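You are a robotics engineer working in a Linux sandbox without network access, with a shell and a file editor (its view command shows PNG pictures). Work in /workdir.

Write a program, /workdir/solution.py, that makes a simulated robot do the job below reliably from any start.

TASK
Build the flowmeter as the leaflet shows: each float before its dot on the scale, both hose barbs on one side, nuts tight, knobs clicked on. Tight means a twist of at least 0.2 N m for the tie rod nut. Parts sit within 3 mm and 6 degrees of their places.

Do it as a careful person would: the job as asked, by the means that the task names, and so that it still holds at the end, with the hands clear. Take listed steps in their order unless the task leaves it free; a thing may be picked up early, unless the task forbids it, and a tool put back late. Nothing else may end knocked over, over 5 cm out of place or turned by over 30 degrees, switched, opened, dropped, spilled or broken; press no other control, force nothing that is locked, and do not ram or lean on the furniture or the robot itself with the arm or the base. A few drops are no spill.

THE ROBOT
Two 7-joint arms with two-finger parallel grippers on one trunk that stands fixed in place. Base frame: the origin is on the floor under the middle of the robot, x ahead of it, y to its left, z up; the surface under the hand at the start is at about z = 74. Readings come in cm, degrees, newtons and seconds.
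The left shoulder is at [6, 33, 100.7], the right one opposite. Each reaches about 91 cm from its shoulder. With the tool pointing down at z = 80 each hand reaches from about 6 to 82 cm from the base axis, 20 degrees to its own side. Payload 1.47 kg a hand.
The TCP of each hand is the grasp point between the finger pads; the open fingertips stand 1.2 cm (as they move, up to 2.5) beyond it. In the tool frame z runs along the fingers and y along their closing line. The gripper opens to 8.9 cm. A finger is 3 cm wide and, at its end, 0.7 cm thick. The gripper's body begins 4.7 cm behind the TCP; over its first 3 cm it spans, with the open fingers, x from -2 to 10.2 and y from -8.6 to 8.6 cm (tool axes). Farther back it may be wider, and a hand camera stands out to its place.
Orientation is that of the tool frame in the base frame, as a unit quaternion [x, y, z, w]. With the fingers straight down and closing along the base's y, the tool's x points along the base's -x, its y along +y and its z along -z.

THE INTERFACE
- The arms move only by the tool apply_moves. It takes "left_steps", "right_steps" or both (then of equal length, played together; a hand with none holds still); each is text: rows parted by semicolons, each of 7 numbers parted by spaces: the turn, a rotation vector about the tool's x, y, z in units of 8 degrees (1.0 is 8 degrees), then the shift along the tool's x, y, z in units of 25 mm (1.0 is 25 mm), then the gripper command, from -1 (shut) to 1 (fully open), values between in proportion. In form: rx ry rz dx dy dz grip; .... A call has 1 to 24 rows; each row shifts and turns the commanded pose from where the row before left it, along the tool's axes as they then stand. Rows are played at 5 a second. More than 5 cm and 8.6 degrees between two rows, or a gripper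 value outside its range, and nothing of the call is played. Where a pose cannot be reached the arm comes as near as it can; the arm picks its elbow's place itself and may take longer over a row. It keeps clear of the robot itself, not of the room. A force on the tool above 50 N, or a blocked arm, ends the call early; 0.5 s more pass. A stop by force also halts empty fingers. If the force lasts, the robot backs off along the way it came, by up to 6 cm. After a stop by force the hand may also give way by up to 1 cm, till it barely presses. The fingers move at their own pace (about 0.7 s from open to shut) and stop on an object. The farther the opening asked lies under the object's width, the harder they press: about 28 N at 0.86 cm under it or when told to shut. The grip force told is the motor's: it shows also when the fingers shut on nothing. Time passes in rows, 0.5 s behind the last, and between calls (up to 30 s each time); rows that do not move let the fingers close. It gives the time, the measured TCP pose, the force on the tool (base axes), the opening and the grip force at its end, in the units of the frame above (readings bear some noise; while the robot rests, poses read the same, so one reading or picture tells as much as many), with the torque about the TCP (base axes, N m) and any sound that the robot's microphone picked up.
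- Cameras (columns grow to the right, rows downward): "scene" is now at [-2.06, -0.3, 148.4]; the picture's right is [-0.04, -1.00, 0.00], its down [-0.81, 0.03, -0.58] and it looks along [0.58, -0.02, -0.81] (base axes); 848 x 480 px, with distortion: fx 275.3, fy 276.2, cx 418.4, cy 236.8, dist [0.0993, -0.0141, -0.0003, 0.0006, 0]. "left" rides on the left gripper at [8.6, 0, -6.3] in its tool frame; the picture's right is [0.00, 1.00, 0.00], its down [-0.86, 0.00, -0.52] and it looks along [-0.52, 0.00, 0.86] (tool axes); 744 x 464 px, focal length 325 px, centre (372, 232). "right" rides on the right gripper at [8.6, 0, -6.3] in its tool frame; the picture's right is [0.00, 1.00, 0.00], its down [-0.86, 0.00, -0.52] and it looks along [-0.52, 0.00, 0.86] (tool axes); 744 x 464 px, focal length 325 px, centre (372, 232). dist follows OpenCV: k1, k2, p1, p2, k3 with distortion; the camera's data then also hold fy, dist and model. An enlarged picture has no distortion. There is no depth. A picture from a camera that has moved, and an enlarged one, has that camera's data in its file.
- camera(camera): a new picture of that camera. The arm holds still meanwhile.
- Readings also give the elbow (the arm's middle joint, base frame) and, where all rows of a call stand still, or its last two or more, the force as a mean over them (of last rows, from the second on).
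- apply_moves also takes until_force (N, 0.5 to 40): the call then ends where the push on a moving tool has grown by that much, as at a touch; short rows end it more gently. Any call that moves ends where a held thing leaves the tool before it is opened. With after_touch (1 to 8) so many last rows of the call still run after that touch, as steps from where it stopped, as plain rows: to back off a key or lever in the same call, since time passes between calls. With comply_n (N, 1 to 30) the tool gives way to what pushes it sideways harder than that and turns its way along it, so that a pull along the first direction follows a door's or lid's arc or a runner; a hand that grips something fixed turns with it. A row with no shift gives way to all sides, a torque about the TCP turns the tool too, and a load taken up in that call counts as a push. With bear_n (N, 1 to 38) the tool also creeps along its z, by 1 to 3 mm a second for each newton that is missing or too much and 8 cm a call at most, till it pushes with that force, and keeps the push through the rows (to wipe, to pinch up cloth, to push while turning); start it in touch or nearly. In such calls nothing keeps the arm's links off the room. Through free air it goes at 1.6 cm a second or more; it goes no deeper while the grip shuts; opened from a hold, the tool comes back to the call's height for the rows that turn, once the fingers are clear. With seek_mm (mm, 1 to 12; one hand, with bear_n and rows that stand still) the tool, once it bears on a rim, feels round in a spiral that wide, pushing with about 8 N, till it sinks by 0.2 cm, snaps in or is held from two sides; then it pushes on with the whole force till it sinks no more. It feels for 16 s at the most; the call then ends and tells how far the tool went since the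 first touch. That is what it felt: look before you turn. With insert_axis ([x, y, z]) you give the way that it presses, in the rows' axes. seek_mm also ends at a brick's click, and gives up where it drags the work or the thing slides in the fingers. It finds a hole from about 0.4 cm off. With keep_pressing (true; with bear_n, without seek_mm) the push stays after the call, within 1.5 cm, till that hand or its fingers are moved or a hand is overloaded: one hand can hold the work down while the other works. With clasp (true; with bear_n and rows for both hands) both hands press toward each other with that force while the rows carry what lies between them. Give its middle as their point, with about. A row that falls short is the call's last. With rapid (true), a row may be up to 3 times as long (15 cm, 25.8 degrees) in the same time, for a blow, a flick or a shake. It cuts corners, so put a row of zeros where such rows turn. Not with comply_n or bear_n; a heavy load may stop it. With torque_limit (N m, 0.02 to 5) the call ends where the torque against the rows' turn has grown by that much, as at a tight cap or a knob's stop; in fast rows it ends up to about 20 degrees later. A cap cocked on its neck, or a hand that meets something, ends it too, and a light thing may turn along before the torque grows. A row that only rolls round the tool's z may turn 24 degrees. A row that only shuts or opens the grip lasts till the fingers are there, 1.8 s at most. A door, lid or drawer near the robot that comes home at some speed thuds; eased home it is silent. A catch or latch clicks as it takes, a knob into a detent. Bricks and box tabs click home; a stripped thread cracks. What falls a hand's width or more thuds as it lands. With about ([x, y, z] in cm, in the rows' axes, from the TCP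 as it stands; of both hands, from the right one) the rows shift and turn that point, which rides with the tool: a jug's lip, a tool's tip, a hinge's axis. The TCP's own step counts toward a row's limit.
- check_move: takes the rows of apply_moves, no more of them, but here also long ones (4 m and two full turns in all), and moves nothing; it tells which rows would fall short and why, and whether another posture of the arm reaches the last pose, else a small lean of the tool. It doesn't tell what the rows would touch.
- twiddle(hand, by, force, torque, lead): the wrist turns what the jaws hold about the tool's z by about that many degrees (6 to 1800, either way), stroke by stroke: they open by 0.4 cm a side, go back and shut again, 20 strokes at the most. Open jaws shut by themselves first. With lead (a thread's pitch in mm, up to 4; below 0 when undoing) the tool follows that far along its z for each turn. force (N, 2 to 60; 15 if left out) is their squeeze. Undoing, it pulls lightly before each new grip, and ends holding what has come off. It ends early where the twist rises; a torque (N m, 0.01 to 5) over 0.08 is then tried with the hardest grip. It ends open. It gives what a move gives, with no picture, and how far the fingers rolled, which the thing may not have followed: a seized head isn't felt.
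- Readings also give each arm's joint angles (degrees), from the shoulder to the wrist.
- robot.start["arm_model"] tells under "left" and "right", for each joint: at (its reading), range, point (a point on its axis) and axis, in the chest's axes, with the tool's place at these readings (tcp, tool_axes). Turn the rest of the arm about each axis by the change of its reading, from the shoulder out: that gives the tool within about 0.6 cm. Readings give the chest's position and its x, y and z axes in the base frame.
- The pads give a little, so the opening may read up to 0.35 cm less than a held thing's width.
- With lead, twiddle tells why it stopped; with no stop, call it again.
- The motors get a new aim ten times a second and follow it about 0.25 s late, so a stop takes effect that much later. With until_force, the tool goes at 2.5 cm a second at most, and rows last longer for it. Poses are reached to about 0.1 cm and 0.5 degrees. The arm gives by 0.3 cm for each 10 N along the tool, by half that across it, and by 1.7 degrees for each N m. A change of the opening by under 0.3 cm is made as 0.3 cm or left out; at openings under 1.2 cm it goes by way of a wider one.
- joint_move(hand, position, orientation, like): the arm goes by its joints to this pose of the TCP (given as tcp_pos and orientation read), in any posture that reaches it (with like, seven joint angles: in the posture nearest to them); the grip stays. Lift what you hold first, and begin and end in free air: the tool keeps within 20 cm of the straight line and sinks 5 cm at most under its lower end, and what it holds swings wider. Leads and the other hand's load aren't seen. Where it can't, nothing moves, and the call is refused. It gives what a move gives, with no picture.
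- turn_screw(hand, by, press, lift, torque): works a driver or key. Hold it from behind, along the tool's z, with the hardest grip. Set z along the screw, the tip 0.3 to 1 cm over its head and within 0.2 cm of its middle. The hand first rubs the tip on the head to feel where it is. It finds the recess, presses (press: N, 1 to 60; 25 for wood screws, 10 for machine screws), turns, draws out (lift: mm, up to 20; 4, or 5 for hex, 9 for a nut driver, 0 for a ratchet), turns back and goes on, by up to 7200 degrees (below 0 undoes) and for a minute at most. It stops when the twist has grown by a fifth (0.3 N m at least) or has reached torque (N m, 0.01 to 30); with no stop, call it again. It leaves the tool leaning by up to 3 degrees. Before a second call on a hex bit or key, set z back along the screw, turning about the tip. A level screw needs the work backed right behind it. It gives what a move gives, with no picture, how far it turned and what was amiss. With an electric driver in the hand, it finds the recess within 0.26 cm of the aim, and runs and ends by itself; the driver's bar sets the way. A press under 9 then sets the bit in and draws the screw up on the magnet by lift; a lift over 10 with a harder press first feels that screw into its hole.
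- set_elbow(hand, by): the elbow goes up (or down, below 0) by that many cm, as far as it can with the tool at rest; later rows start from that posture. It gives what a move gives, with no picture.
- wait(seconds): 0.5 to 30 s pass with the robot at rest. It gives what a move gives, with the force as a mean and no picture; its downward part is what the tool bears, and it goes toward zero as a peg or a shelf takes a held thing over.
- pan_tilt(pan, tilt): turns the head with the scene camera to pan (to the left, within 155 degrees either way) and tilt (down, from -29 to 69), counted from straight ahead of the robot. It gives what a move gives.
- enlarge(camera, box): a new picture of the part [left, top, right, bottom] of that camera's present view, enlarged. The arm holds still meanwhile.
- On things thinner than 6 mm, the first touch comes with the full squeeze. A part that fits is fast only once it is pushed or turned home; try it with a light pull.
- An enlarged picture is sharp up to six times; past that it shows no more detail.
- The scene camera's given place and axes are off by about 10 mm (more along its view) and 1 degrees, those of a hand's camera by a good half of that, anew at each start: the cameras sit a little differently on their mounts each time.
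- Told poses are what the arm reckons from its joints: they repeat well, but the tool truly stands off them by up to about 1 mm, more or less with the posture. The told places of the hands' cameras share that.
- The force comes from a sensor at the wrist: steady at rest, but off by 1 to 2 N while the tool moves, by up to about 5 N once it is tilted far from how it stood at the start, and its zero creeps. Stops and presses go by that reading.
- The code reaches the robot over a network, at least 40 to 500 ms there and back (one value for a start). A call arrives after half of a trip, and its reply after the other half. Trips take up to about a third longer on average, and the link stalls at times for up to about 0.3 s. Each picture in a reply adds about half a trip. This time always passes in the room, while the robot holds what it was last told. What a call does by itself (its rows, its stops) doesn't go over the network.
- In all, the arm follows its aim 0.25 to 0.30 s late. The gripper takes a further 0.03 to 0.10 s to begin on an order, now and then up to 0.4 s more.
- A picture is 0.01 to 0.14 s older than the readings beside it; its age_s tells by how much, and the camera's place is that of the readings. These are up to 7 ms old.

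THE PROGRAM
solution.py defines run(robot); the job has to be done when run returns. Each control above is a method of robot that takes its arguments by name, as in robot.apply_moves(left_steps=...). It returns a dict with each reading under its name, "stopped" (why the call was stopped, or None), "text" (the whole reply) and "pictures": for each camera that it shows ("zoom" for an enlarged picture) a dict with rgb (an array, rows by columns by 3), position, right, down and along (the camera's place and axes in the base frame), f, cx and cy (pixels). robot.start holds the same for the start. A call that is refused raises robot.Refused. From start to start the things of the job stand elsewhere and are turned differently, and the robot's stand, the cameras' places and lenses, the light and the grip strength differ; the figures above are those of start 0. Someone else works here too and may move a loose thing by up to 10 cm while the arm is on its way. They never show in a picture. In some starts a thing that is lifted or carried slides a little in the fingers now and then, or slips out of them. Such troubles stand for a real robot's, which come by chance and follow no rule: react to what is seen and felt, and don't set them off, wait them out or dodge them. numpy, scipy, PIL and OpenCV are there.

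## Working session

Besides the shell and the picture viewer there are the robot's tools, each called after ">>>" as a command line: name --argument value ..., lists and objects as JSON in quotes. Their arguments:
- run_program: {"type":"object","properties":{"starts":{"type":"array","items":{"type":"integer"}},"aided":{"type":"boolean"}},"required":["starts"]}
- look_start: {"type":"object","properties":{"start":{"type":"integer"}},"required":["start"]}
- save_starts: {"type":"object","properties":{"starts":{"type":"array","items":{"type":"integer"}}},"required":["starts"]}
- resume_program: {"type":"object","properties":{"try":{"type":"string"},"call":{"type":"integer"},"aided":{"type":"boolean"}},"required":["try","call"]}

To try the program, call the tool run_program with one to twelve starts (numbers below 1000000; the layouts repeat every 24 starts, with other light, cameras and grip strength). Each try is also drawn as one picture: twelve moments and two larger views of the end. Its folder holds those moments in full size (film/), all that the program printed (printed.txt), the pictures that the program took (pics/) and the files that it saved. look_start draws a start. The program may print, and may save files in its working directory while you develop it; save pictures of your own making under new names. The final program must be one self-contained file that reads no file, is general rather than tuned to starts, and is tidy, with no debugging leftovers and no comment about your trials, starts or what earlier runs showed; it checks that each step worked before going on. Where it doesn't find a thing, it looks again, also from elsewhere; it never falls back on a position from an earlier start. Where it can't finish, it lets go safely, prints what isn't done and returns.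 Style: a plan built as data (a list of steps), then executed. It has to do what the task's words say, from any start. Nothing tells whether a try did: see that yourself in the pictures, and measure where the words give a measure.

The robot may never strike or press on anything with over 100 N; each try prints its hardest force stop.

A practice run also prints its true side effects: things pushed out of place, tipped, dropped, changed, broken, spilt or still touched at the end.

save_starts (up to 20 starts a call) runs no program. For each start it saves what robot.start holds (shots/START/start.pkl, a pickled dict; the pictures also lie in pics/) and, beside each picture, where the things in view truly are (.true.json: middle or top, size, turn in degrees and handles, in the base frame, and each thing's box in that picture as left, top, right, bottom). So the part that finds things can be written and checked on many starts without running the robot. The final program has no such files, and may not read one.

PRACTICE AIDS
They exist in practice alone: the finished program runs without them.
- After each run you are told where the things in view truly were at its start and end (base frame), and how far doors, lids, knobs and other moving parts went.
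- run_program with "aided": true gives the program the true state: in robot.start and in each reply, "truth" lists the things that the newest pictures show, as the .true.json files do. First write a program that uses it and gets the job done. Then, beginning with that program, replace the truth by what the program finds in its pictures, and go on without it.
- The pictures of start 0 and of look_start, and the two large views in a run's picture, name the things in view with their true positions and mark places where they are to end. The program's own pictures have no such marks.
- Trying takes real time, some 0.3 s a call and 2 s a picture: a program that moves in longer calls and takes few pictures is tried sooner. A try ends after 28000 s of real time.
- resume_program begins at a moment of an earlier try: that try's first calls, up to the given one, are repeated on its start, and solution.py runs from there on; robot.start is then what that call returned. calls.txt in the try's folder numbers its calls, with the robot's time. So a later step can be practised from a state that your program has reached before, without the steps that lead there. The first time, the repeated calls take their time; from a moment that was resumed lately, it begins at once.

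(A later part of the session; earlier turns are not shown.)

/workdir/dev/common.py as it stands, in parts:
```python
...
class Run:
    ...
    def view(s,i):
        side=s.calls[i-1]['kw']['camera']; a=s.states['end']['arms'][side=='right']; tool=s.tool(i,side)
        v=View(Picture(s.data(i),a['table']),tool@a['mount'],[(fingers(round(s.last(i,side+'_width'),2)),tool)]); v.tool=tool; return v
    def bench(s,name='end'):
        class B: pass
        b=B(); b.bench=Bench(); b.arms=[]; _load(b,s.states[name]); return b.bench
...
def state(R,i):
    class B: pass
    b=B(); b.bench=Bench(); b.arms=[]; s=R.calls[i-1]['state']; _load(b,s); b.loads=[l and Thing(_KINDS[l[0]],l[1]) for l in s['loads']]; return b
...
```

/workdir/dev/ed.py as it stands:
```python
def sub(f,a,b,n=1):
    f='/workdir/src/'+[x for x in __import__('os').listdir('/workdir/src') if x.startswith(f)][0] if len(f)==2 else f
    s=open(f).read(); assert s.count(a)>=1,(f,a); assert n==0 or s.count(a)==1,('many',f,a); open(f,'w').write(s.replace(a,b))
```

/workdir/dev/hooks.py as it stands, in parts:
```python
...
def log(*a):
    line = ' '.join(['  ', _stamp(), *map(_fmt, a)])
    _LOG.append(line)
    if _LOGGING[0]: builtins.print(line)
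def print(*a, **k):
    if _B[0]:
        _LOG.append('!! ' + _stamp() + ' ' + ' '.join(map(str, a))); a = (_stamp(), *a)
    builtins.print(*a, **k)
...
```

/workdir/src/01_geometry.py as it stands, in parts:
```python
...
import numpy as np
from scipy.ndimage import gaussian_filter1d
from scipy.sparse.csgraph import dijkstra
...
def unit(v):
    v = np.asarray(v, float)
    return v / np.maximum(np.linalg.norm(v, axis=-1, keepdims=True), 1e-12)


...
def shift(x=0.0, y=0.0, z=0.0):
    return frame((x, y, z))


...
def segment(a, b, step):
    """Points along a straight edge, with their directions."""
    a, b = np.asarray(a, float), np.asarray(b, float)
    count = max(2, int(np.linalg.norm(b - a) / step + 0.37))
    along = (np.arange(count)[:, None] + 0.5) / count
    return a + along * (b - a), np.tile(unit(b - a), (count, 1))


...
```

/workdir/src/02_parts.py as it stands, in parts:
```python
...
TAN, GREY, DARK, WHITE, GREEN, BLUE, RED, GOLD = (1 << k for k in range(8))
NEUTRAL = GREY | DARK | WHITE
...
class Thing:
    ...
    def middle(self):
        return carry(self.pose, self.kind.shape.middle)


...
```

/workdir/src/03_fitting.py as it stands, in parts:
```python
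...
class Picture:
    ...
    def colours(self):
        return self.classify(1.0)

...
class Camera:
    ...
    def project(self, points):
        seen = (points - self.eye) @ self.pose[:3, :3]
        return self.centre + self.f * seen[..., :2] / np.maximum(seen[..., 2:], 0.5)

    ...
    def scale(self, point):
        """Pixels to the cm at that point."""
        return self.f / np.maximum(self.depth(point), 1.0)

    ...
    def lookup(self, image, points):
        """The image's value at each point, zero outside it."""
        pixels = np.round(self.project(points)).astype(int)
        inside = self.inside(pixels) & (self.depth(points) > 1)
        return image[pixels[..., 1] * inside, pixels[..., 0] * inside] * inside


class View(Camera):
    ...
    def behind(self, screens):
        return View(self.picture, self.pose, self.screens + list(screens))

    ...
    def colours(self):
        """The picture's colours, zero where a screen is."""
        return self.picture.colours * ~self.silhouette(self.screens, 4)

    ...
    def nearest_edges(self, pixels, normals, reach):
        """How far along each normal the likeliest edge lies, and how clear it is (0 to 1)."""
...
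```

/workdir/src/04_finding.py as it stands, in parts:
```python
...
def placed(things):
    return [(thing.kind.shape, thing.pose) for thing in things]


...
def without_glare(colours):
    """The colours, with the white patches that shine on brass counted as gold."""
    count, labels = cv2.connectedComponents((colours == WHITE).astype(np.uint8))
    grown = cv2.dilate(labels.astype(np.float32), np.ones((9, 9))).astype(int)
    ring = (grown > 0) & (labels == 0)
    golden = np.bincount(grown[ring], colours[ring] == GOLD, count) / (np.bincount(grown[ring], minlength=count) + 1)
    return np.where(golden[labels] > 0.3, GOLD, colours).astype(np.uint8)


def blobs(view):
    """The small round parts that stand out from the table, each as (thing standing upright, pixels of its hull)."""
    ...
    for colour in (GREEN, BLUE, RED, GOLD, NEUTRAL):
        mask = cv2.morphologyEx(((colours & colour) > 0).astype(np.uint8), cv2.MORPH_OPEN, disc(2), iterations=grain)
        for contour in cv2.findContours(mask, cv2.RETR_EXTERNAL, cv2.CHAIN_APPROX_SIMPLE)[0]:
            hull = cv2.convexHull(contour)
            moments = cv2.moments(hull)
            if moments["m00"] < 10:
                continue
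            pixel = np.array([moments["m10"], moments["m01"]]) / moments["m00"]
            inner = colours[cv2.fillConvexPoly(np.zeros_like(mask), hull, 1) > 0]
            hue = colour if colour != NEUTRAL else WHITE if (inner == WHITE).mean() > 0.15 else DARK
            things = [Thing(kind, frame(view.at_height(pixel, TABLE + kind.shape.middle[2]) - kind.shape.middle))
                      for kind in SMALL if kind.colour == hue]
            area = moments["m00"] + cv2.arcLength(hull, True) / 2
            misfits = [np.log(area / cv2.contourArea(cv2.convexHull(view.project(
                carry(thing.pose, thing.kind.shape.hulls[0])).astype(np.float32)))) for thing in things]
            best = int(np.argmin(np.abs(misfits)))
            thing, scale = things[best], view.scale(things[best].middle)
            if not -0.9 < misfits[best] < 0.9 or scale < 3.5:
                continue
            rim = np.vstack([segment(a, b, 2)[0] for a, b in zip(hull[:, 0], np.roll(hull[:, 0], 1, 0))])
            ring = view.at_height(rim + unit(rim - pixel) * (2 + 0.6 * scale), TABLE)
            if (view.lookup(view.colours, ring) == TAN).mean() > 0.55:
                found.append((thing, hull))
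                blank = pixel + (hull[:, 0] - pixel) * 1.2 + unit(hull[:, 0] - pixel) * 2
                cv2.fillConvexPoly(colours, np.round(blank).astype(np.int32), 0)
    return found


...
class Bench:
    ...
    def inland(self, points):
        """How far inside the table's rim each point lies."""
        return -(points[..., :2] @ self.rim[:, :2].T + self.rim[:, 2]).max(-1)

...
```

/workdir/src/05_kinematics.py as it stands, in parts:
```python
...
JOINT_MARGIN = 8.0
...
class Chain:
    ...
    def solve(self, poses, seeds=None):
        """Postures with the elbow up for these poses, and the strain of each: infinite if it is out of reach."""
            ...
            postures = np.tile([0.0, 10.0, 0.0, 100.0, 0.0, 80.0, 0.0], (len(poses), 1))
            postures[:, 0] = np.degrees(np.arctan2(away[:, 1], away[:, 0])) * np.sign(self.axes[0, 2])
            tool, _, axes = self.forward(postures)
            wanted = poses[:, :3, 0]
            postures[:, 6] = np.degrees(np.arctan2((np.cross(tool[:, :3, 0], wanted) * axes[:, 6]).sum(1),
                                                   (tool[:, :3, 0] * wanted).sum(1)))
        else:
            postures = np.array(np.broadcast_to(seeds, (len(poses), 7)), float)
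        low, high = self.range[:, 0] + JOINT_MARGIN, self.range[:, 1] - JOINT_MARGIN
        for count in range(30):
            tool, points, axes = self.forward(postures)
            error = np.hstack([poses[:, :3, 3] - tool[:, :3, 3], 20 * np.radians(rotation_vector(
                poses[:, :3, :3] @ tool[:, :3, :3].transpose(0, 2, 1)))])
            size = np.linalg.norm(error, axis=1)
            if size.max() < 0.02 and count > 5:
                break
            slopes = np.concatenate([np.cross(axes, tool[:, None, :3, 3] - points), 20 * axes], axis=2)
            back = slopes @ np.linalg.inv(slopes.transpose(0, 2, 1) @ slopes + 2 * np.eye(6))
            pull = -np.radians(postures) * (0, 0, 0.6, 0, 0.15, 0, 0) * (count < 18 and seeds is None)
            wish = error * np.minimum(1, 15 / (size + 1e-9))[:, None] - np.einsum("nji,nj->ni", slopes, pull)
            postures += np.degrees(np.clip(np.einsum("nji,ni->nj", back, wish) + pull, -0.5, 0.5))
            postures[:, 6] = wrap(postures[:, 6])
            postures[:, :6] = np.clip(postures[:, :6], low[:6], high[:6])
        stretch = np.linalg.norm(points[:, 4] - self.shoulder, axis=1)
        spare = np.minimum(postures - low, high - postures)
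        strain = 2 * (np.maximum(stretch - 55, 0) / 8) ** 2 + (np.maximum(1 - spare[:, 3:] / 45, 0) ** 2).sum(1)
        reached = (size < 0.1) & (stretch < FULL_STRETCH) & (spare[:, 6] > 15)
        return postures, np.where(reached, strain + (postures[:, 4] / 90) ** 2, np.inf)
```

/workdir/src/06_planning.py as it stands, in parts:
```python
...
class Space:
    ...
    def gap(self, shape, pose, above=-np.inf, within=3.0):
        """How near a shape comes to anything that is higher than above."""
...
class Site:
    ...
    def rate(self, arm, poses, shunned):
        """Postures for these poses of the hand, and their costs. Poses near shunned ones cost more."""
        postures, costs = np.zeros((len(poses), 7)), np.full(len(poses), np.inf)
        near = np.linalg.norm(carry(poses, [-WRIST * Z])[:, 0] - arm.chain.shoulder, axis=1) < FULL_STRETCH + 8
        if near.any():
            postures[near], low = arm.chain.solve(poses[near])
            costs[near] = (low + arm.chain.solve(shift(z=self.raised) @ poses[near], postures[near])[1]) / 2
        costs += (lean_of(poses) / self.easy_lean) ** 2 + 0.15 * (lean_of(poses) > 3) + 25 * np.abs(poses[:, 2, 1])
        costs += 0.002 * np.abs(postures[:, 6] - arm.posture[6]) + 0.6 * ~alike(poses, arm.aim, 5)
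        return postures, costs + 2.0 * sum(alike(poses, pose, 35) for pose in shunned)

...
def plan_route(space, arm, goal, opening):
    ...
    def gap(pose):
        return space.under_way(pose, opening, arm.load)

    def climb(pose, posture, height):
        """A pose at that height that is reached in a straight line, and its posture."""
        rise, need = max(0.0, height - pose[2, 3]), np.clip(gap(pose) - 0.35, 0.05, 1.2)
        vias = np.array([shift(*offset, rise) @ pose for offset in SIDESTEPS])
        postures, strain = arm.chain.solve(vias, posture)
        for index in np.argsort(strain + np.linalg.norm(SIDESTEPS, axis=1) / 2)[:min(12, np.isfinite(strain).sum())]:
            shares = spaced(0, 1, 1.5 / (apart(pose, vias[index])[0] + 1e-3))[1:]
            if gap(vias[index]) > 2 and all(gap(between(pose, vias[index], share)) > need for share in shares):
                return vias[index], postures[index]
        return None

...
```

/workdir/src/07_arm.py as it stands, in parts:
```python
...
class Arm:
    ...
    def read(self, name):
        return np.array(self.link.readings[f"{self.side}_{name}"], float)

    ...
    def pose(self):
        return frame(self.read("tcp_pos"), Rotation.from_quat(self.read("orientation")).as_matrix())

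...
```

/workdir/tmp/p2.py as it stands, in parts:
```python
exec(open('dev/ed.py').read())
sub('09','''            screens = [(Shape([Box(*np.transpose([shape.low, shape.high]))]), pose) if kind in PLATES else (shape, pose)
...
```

View /workdir/tmp/a.png

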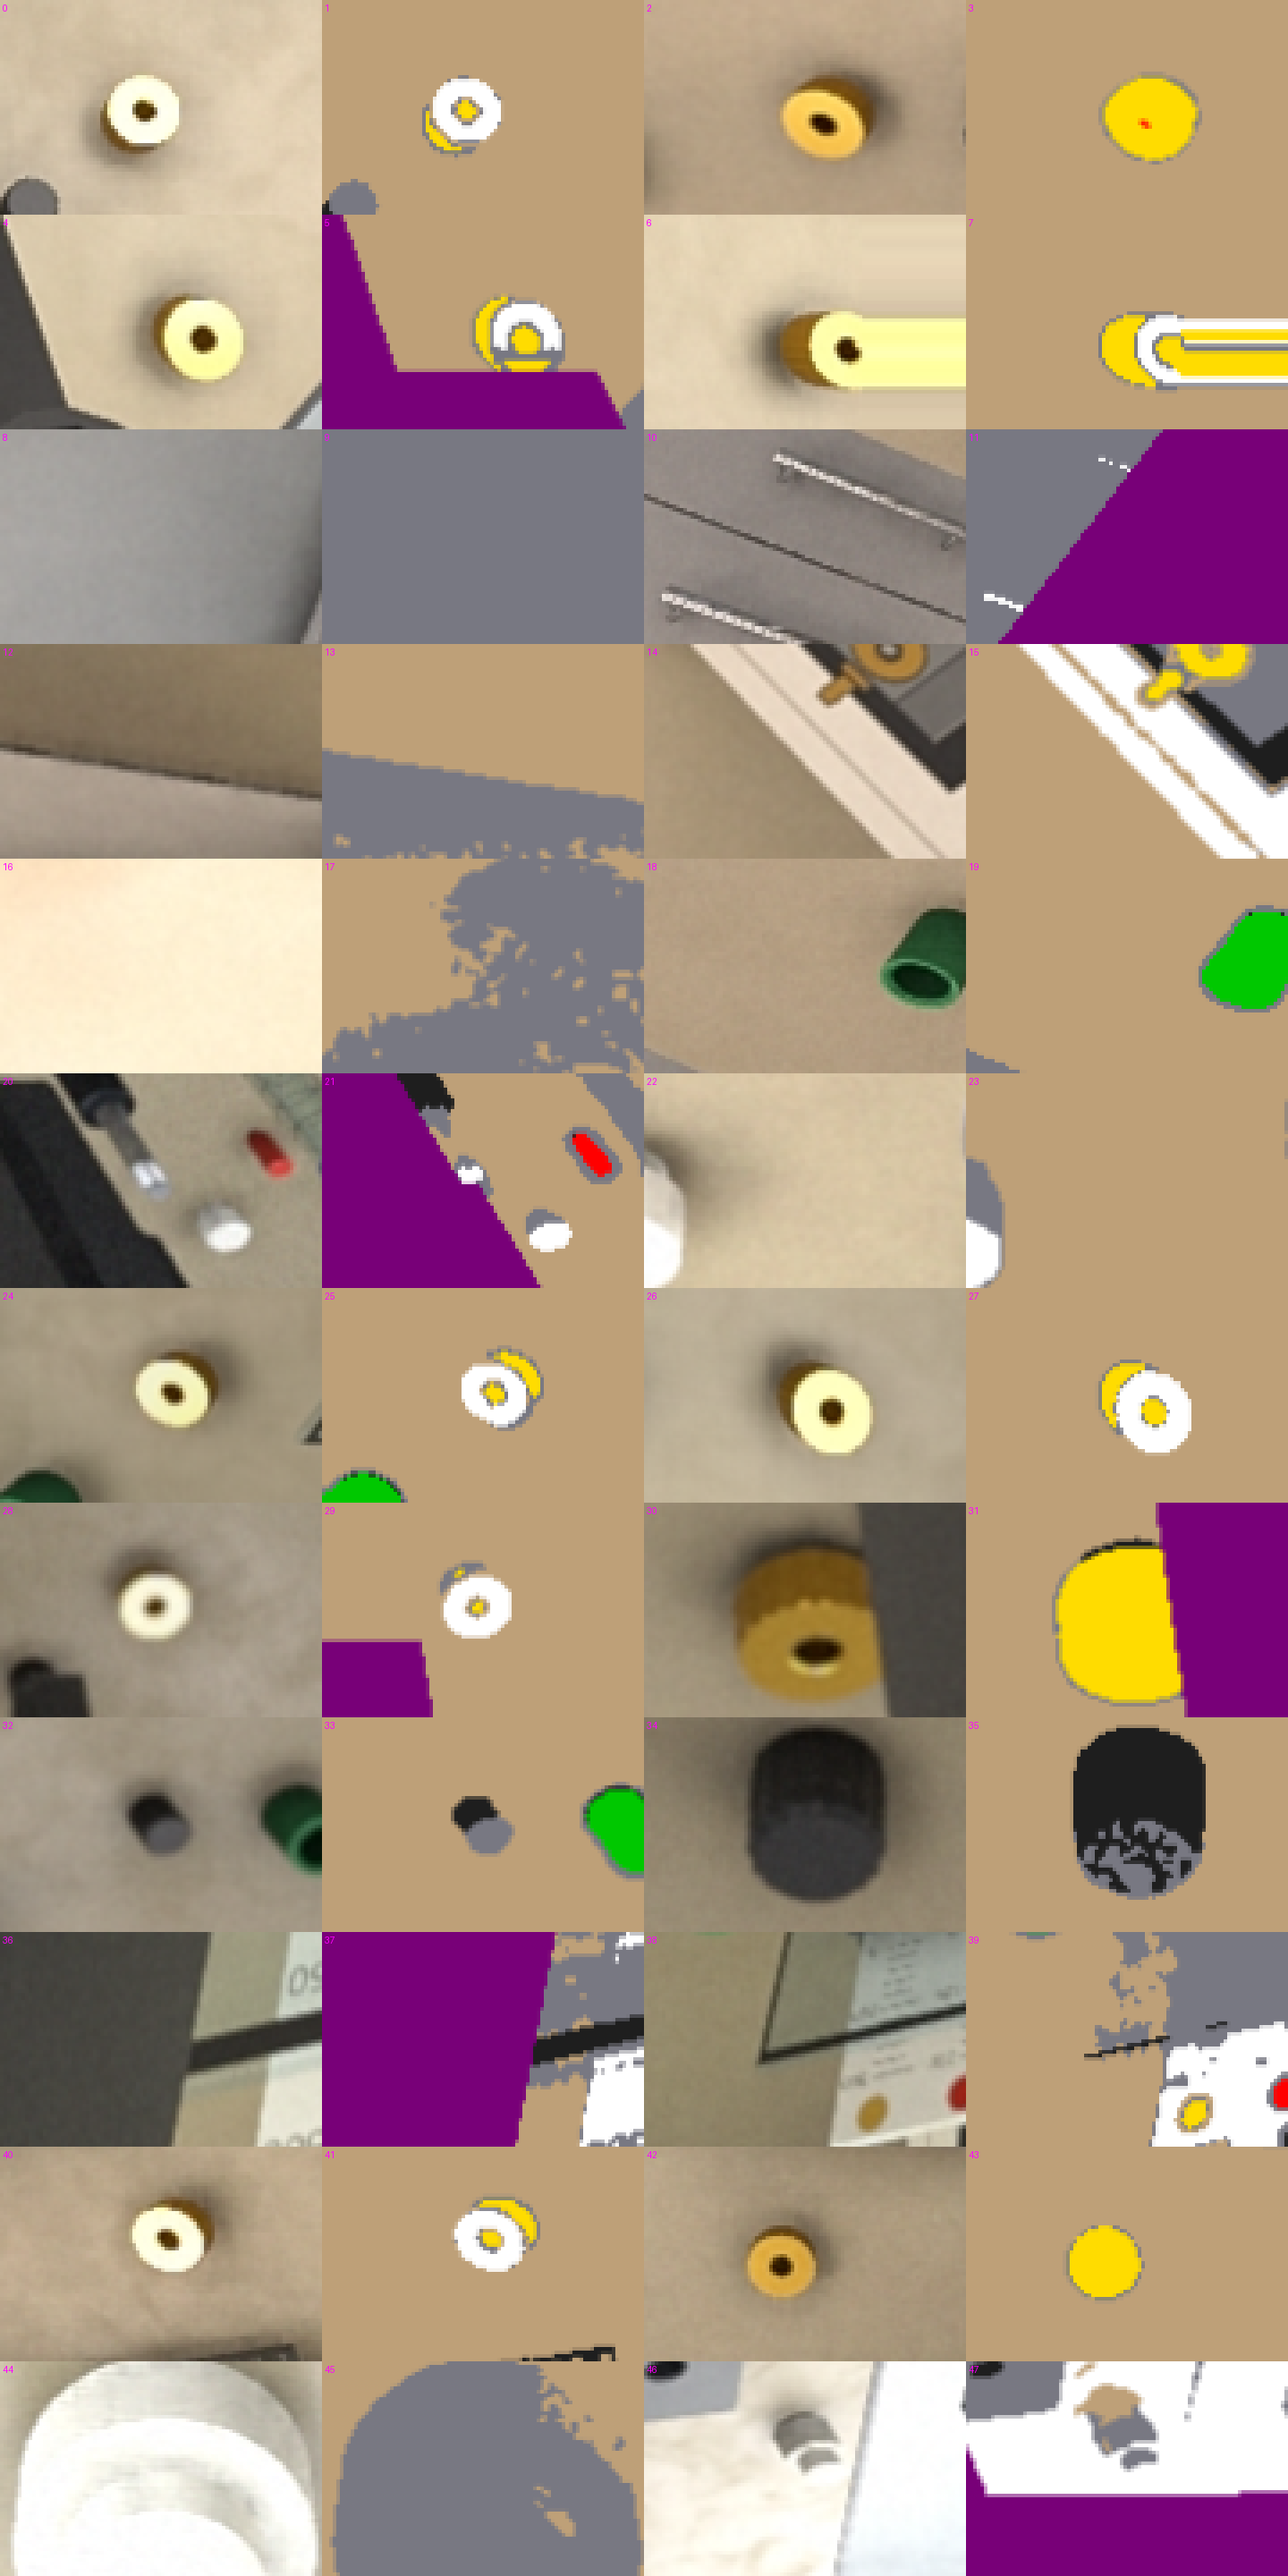

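```bash
cd /workdir && cat > dev/t5.py <<'EOF'
# blobs in recorded views, labelled by the examined places
exec(open('/workdir/dev/fake.py').read())
rows=[]
for d in sorted(glob.glob('runs/015*'))[int(sys.argv[1])::2]:
    R=Run(os.path.basename(d)); ex=[(m[1],np.array(list(map(float,m[2].split())))) for m in re.finditer(r'examine (.*?) sup 0.[6-9]\S* \[(.*?)\]',open(d+'/log.txt').read())]
    calls=[i for i in R.files if R.calls[i-1]['control']=='camera' or 1]
    for i in calls:
        if i<7 or R.calls[i-1]['control']=='enlarge' and i+1<len(R.calls) and 0: continue
        b=state(R,i)
        if any(b.loads) or len(b.bench.rim)<2: continue
        v=R.view(i).behind(placed(t for t in b.bench.things if not t.kind.colour and not t.lost))
        for t,hull in blobs(v):
            if b.bench.inland(t.middle)<0.5: continue
            pixel=v.project(t.middle); rim=np.vstack([segment(a,c,2)[0] for a,c in zip(hull[:,0],np.roll(hull[:,0],1,0))])
            clear=v.nearest_edges(rim,unit(rim-pixel),3)[1]
            m=cv2.fillConvexPoly(np.zeros(v.size[::-1],np.uint8),hull,1)>0; br=(v.picture.tint[...,2]-v.picture.table[2])[m]
            near=[(np.linalg.norm(p[:2]-t.middle[:2]),n) for n,p in ex]; dd,n=min(near)
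            rows.append((d[-7:],i,t.kind.name,n if dd<1.8 else '-',t.middle[:2].round(),float(v.scale(t.middle)),clear.mean(),np.median(clear),br.mean(),np.percentile(br,20),np.percentile(br,80)))
pickle.dump(rows,open('/workdir/tmp/blobs%s.pkl'%sys.argv[1],'wb'))
EOF
(python dev/t5.py 0 & python dev/t5.py 1; wait) 2>&1 | tail -3
cat > tmp/a.py <<'EOF'
import pickle,numpy as np,collections
np.set_printoptions(precision=2,suppress=True,linewidth=200)
rows=sum((pickle.load(open('/workdir/tmp/blobs%d.pkl'%k,'rb')) for k in(0,1)),[])
G=collections.defaultdict(list)
for r in rows: G[(r[3],r[2])].append(r[5:])
for k in sorted(G):
    a=np.array(G[k]); q=lambda j:np.percentile(a[:,j],(0,5,50,95,100))
    print('%-26s %4d'%('/'.join(k),len(a)),'clear',q(1),'bright',q(3),'p20',q(4))
EOF
python tmp/a.py
```

```text
-/blue float                 87 clear [0.71 0.79 0.82 0.84 0.86] bright [-0.73 -0.68 -0.45 -0.27 -0.23] p20 [-1.01 -0.97 -0.73 -0.28 -0.24]
-/float stop                386 clear [0.01 0.18 0.83 0.87 0.89] bright [0.07 0.13 0.29 0.38 0.44] p20 [-0.11  0.02  0.15  0.34  0.42]
-/gold float                176 clear [0.59 0.7  0.78 0.87 0.89] bright [-0.88 -0.77 -0.49 -0.18 -0.04] p20 [-1.08 -0.99 -0.85 -0.36 -0.27]
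-/knob                      369 clear [0.66 0.84 0.89 0.91 0.92] bright [-1.4  -1.12 -0.88 -0.64  0.07] p20 [-1.68 -1.51 -1.22 -0.67  0.1 ]
-/nut                       175 clear [0.61 0.74 0.8  0.86 0.87] bright [-0.57 -0.49 -0.25  0.05  0.11] p20 [-0.99 -0.9  -0.67 -0.15 -0.08]
-/red float                 102 clear [0.75 0.78 0.83 0.88 0.89] bright [-1.02 -0.91 -0.69 -0.4  -0.34] p20 [-1.31 -1.23 -1.   -0.48 -0.38]
-/seal cup                    6 clear [0.81 0.83 0.87 0.89 0.89] bright [-1.1  -1.08 -0.97 -0.91 -0.89] p20 [-1.64 -1.62 -1.45 -1.3  -1.29]
blue float/blue float        45 clear [0.42 0.63 0.8  0.86 0.87] bright [-0.88 -0.76 -0.49 -0.26 -0.22] p20 [-1.26 -1.16 -0.79 -0.39 -0.25]
float stop/float stop       140 clear [0.4  0.66 0.81 0.87 0.9 ] bright [0.07 0.13 0.31 0.42 0.48] p20 [-0.24 -0.13  0.17  0.36  0.4 ]
float stop/knob               1 clear [0.75 0.75 0.75 0.75 0.75] bright [0.17 0.17 0.17 0.17 0.17] p20 [0.12 0.12 0.12 0.12 0.12]
gold float/gold float        49 clear [0.57 0.7  0.77 0.85 0.89] bright [-0.79 -0.71 -0.49 -0.21 -0.13] p20 [-1.04 -0.99 -0.82 -0.48 -0.29]
gold float/knob               1 clear [0.76 0.76 0.76 0.76 0.76] bright [-1.37 -1.37 -1.37 -1.37 -1.37] p20 [-1.68 -1.68 -1.68 -1.68 -1.68]
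knob/knob                   174 clear [0.62 0.79 0.88 0.91 0.92] bright [-1.27 -1.1  -0.93 -0.74 -0.61] p20 [-1.57 -1.48 -1.33 -1.07 -0.62]
knob/nut                      1 clear [0.77 0.77 0.77 0.77 0.77] bright [-0.48 -0.48 -0.48 -0.48 -0.48] p20 [-0.86 -0.86 -0.86 -0.86 -0.86]
nut/float stop                2 clear [0.84 0.84 0.84 0.85 0.85] bright [0.33 0.33 0.33 0.34 0.34] p20 [0.2  0.2  0.24 0.27 0.27]
nut/gold float               11 clear [0.51 0.54 0.69 0.76 0.76] bright [-0.87 -0.86 -0.42 -0.08 -0.08] p20 [-0.94 -0.93 -0.84 -0.63 -0.49]
nut/nut                     105 clear [0.58 0.68 0.77 0.82 0.84] bright [-0.67 -0.58 -0.41 -0.02  0.11] p20 [-0.96 -0.91 -0.8  -0.53 -0.19]
red float/knob                1 clear [0.75 0.75 0.75 0.75 0.75] bright [-0.41 -0.41 -0.41 -0.41 -0.41] p20 [-0.81 -0.81 -0.81 -0.81 -0.81]
red float/red float          48 clear [0.47 0.61 0.78 0.86 0.91] bright [-1.17 -1.04 -0.66 -0.38 -0.3 ] p20 [-1.32 -1.26 -0.99 -0.47 -0.32]
seal cup/seal cup           127 clear [0.68 0.78 0.86 0.9  0.92] bright [-1.24 -1.2  -1.01 -0.86 -0.8 ] p20 [-1.95 -1.8  -1.46 -1.16 -0.98]
```

```bash
cd /workdir && cp -r src old/src_017 && python - <<'EOF'
exec(open('dev/ed.py').read())
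# A: dead-locks
sub('05',"""        low, high = self.range[:, 0] + JOINT_MARGIN, self.range[:, 1] - JOINT_MARGIN
""","""        low, high = self.range[:, 0] + JOINT_MARGIN, self.range[:, 1] - JOINT_MARGIN
        most_roll = high[6] - 15 if seeds is None else np.maximum(high[6] - 15, np.abs(postures[:, 6]) + 3)
""")
sub('05',"(spare[:, 6] > 15)","(np.abs(postures[:, 6]) < most_roll)")
sub('06',"""            postures[near], low = arm.chain.solve(poses[near])
            costs[near] = (low + arm.chain.solve(shift(z=self.raised) @ poses[near], postures[near])[1]) / 2
""","""            above, high = arm.chain.solve(shift(z=self.raised) @ poses[near])
            postures[near], low = arm.chain.solve(poses[near], above)
            costs[near] = (low + high) / 2
""")
sub('06',"""        rise, need = max(0.0, height - pose[2, 3]), np.clip(gap(pose) - 0.35, 0.05, 1.2)
""","""        rise, need = max(0.0, height - pose[2, 3]), np.clip(gap(pose) - 0.35, 0.05, 1.2) if gap(pose) > 0.1 else -np.inf
""")
# blobs
sub('04',"""    golden = np.bincount(grown[ring], colours[ring] == GOLD, count) / (np.bincount(grown[ring], minlength=count) + 1)
""","""    gold = (colours == GOLD) * (1 + 5 * binary_fill_holes(labels))
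    golden = np.bincount(grown[ring], gold[ring], count) / (np.bincount(grown[ring], minlength=count) + 1)
""")
sub('01',"from scipy.ndimage import gaussian_filter1d","from scipy.ndimage import binary_fill_holes, gaussian_filter1d")
sub('04',"""            inner = colours[cv2.fillConvexPoly(np.zeros_like(mask), hull, 1) > 0]
            hue = colour if colour != NEUTRAL else WHITE if (inner == WHITE).mean() > 0.15 else DARK
""","""            brightness = view.picture.tint[cv2.fillConvexPoly(np.zeros_like(mask), hull, 1) > 0, 2].mean()
            hue = colour if colour != NEUTRAL else WHITE if brightness > view.picture.table[2] - 0.25 else DARK
""")
sub('04',"""            if (view.lookup(view.colours, ring) == TAN).mean() > 0.55:
""","""            sharp = view.nearest_edges(rim, unit(rim - pixel), 3)[1].mean()
            if (view.lookup(view.colours, ring) == TAN).mean() > 0.55 and sharp > 0.35:
""")
EOF
(python dev/t5.py 0 & python dev/t5.py 1; wait) 2>&1 | tail -3; python tmp/a.py; cat dev/t2.py | head -30
```

```text
-/blue float                 87 clear [0.71 0.79 0.82 0.84 0.86] bright [-0.73 -0.68 -0.45 -0.27 -0.23] p20 [-1.01 -0.97 -0.73 -0.28 -0.24]
-/float stop                293 clear [0.37 0.55 0.83 0.87 0.88] bright [0.06 0.2  0.3  0.39 0.44] p20 [-0.11  0.01  0.13  0.35  0.42]
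-/gold float                140 clear [0.59 0.72 0.78 0.87 0.89] bright [-0.88 -0.8  -0.45 -0.17  0.18] p20 [-1.08 -1.   -0.81 -0.36  0.21]
-/knob                      366 clear [0.66 0.85 0.89 0.91 0.92] bright [-1.4  -1.12 -0.88 -0.64 -0.55] p20 [-1.68 -1.51 -1.23 -0.69 -0.6 ]
-/nut                       244 clear [0.61 0.75 0.81 0.86 0.88] bright [-0.57 -0.47 -0.14  0.19  0.35] p20 [-0.99 -0.86 -0.5   0.23  0.35]
-/red float                 102 clear [0.75 0.78 0.83 0.88 0.89] bright [-1.02 -0.91 -0.69 -0.4  -0.34] p20 [-1.31 -1.23 -1.   -0.48 -0.38]
-/seal cup                    6 clear [0.81 0.83 0.87 0.89 0.89] bright [-1.1  -1.08 -0.97 -0.91 -0.89] p20 [-1.64 -1.62 -1.45 -1.3  -1.29]
blue float/blue float        45 clear [0.42 0.63 0.8  0.86 0.87] bright [-0.88 -0.76 -0.49 -0.26 -0.22] p20 [-1.26 -1.16 -0.79 -0.39 -0.25]
float stop/float stop       141 clear [0.4  0.66 0.81 0.87 0.9 ] bright [0.07 0.13 0.31 0.42 0.48] p20 [-0.24 -0.13  0.17  0.36  0.4 ]
gold float/gold float        49 clear [0.57 0.7  0.77 0.85 0.89] bright [-0.79 -0.71 -0.49 -0.21 -0.13] p20 [-1.04 -0.99 -0.82 -0.48 -0.29]
gold float/knob               1 clear [0.76 0.76 0.76 0.76 0.76] bright [-1.37 -1.37 -1.37 -1.37 -1.37] p20 [-1.68 -1.68 -1.68 -1.68 -1.68]
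knob/knob                   174 clear [0.62 0.79 0.88 0.91 0.92] bright [-1.27 -1.1  -0.93 -0.74 -0.61] p20 [-1.57 -1.48 -1.33 -1.07 -0.62]
knob/nut                      1 clear [0.77 0.77 0.77 0.77 0.77] bright [-0.48 -0.48 -0.48 -0.48 -0.48] p20 [-0.86 -0.86 -0.86 -0.86 -0.86]
nut/float stop                1 clear [0.84 0.84 0.84 0.84 0.84] bright [0.33 0.33 0.33 0.33 0.33] p20 [0.2 0.2 0.2 0.2 0.2]
nut/gold float               11 clear [0.51 0.54 0.69 0.76 0.76] bright [-0.87 -0.86 -0.42 -0.08 -0.08] p20 [-0.94 -0.93 -0.84 -0.63 -0.49]
nut/nut                     106 clear [0.58 0.68 0.77 0.82 0.84] bright [-0.67 -0.58 -0.41  0.    0.15] p20 [-0.96 -0.91 -0.8  -0.48 -0.19]
red float/float stop          1 clear [0.79 0.79 0.79 0.79 0.79] bright [-0.04 -0.04 -0.04 -0.04 -0.04] p20 [-0.1 -0.1 -0.1 -0.1 -0.1]
red float/knob                1 clear [0.75 0.75 0.75 0.75 0.75] bright [-0.41 -0.41 -0.41 -0.41 -0.41] p20 [-0.81 -0.81 -0.81 -0.81 -0.81]
red float/red float          48 clear [0.47 0.61 0.78 0.86 0.91] bright [-1.17 -1.04 -0.66 -0.38 -0.3 ] p20 [-1.32 -1.26 -0.99 -0.47 -0.32]
seal cup/seal cup           127 clear [0.68 0.78 0.86 0.9  0.92] bright [-1.24 -1.2  -1.01 -0.86 -0.8 ] p20 [-1.95 -1.8  -1.46 -1.16 -0.98]
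exec(open('/workdir/dev/common.py').read())
cal=pickle.load(open('tmp/cal0.pkl','rb')); ims=[]
NAME={'flowmeter base':BASE,'valve block':BLOCK,'flow tube':TUBE,'scale plate':SCALE,'tube guard':GUARD,**{k.name:k for k in SMALL}}
for n in map(int,sys.argv[1:]):
    S=shot(n); t=time.time()
    vs=[View(Picture(S['pictures'][h]),toolpose(S,h)@cal[n,h],[(fingers(8.87),toolpose(S,h))]) for h in('left','right')]
    B=Bench(); B.update(vs); out=[]
    for x in truth(n):
        k=NAME.get(x['name'])
        if not k: continue
        c=[th for th in B.things if th.kind is k]
        if not c: out.append(x['name']+':none'); continue
        th=min(c,key=lambda th:np.linalg.norm(th.middle-x['centre'])); e=np.linalg.norm((th.middle-x['centre'])[:2])
        if e>.45 or not k.round and abs(wrap(heading_of(th.pose[:3,0])-x['yaw']))>2: out.append('%s:%.1f/%.0f'%(x['name'],e,wrap(heading_of(th.pose[:3,0])-x['yaw'])))
    print(n,'%.1fs'%(time.time()-t),{k.name[:6]:len(B.loose(k)) for k in SMALL},out,flush=True)
    for v in vs: ims.append(draw(v,placed(B.things)))
mont(ims,'tmp/m.png',4,500)
```

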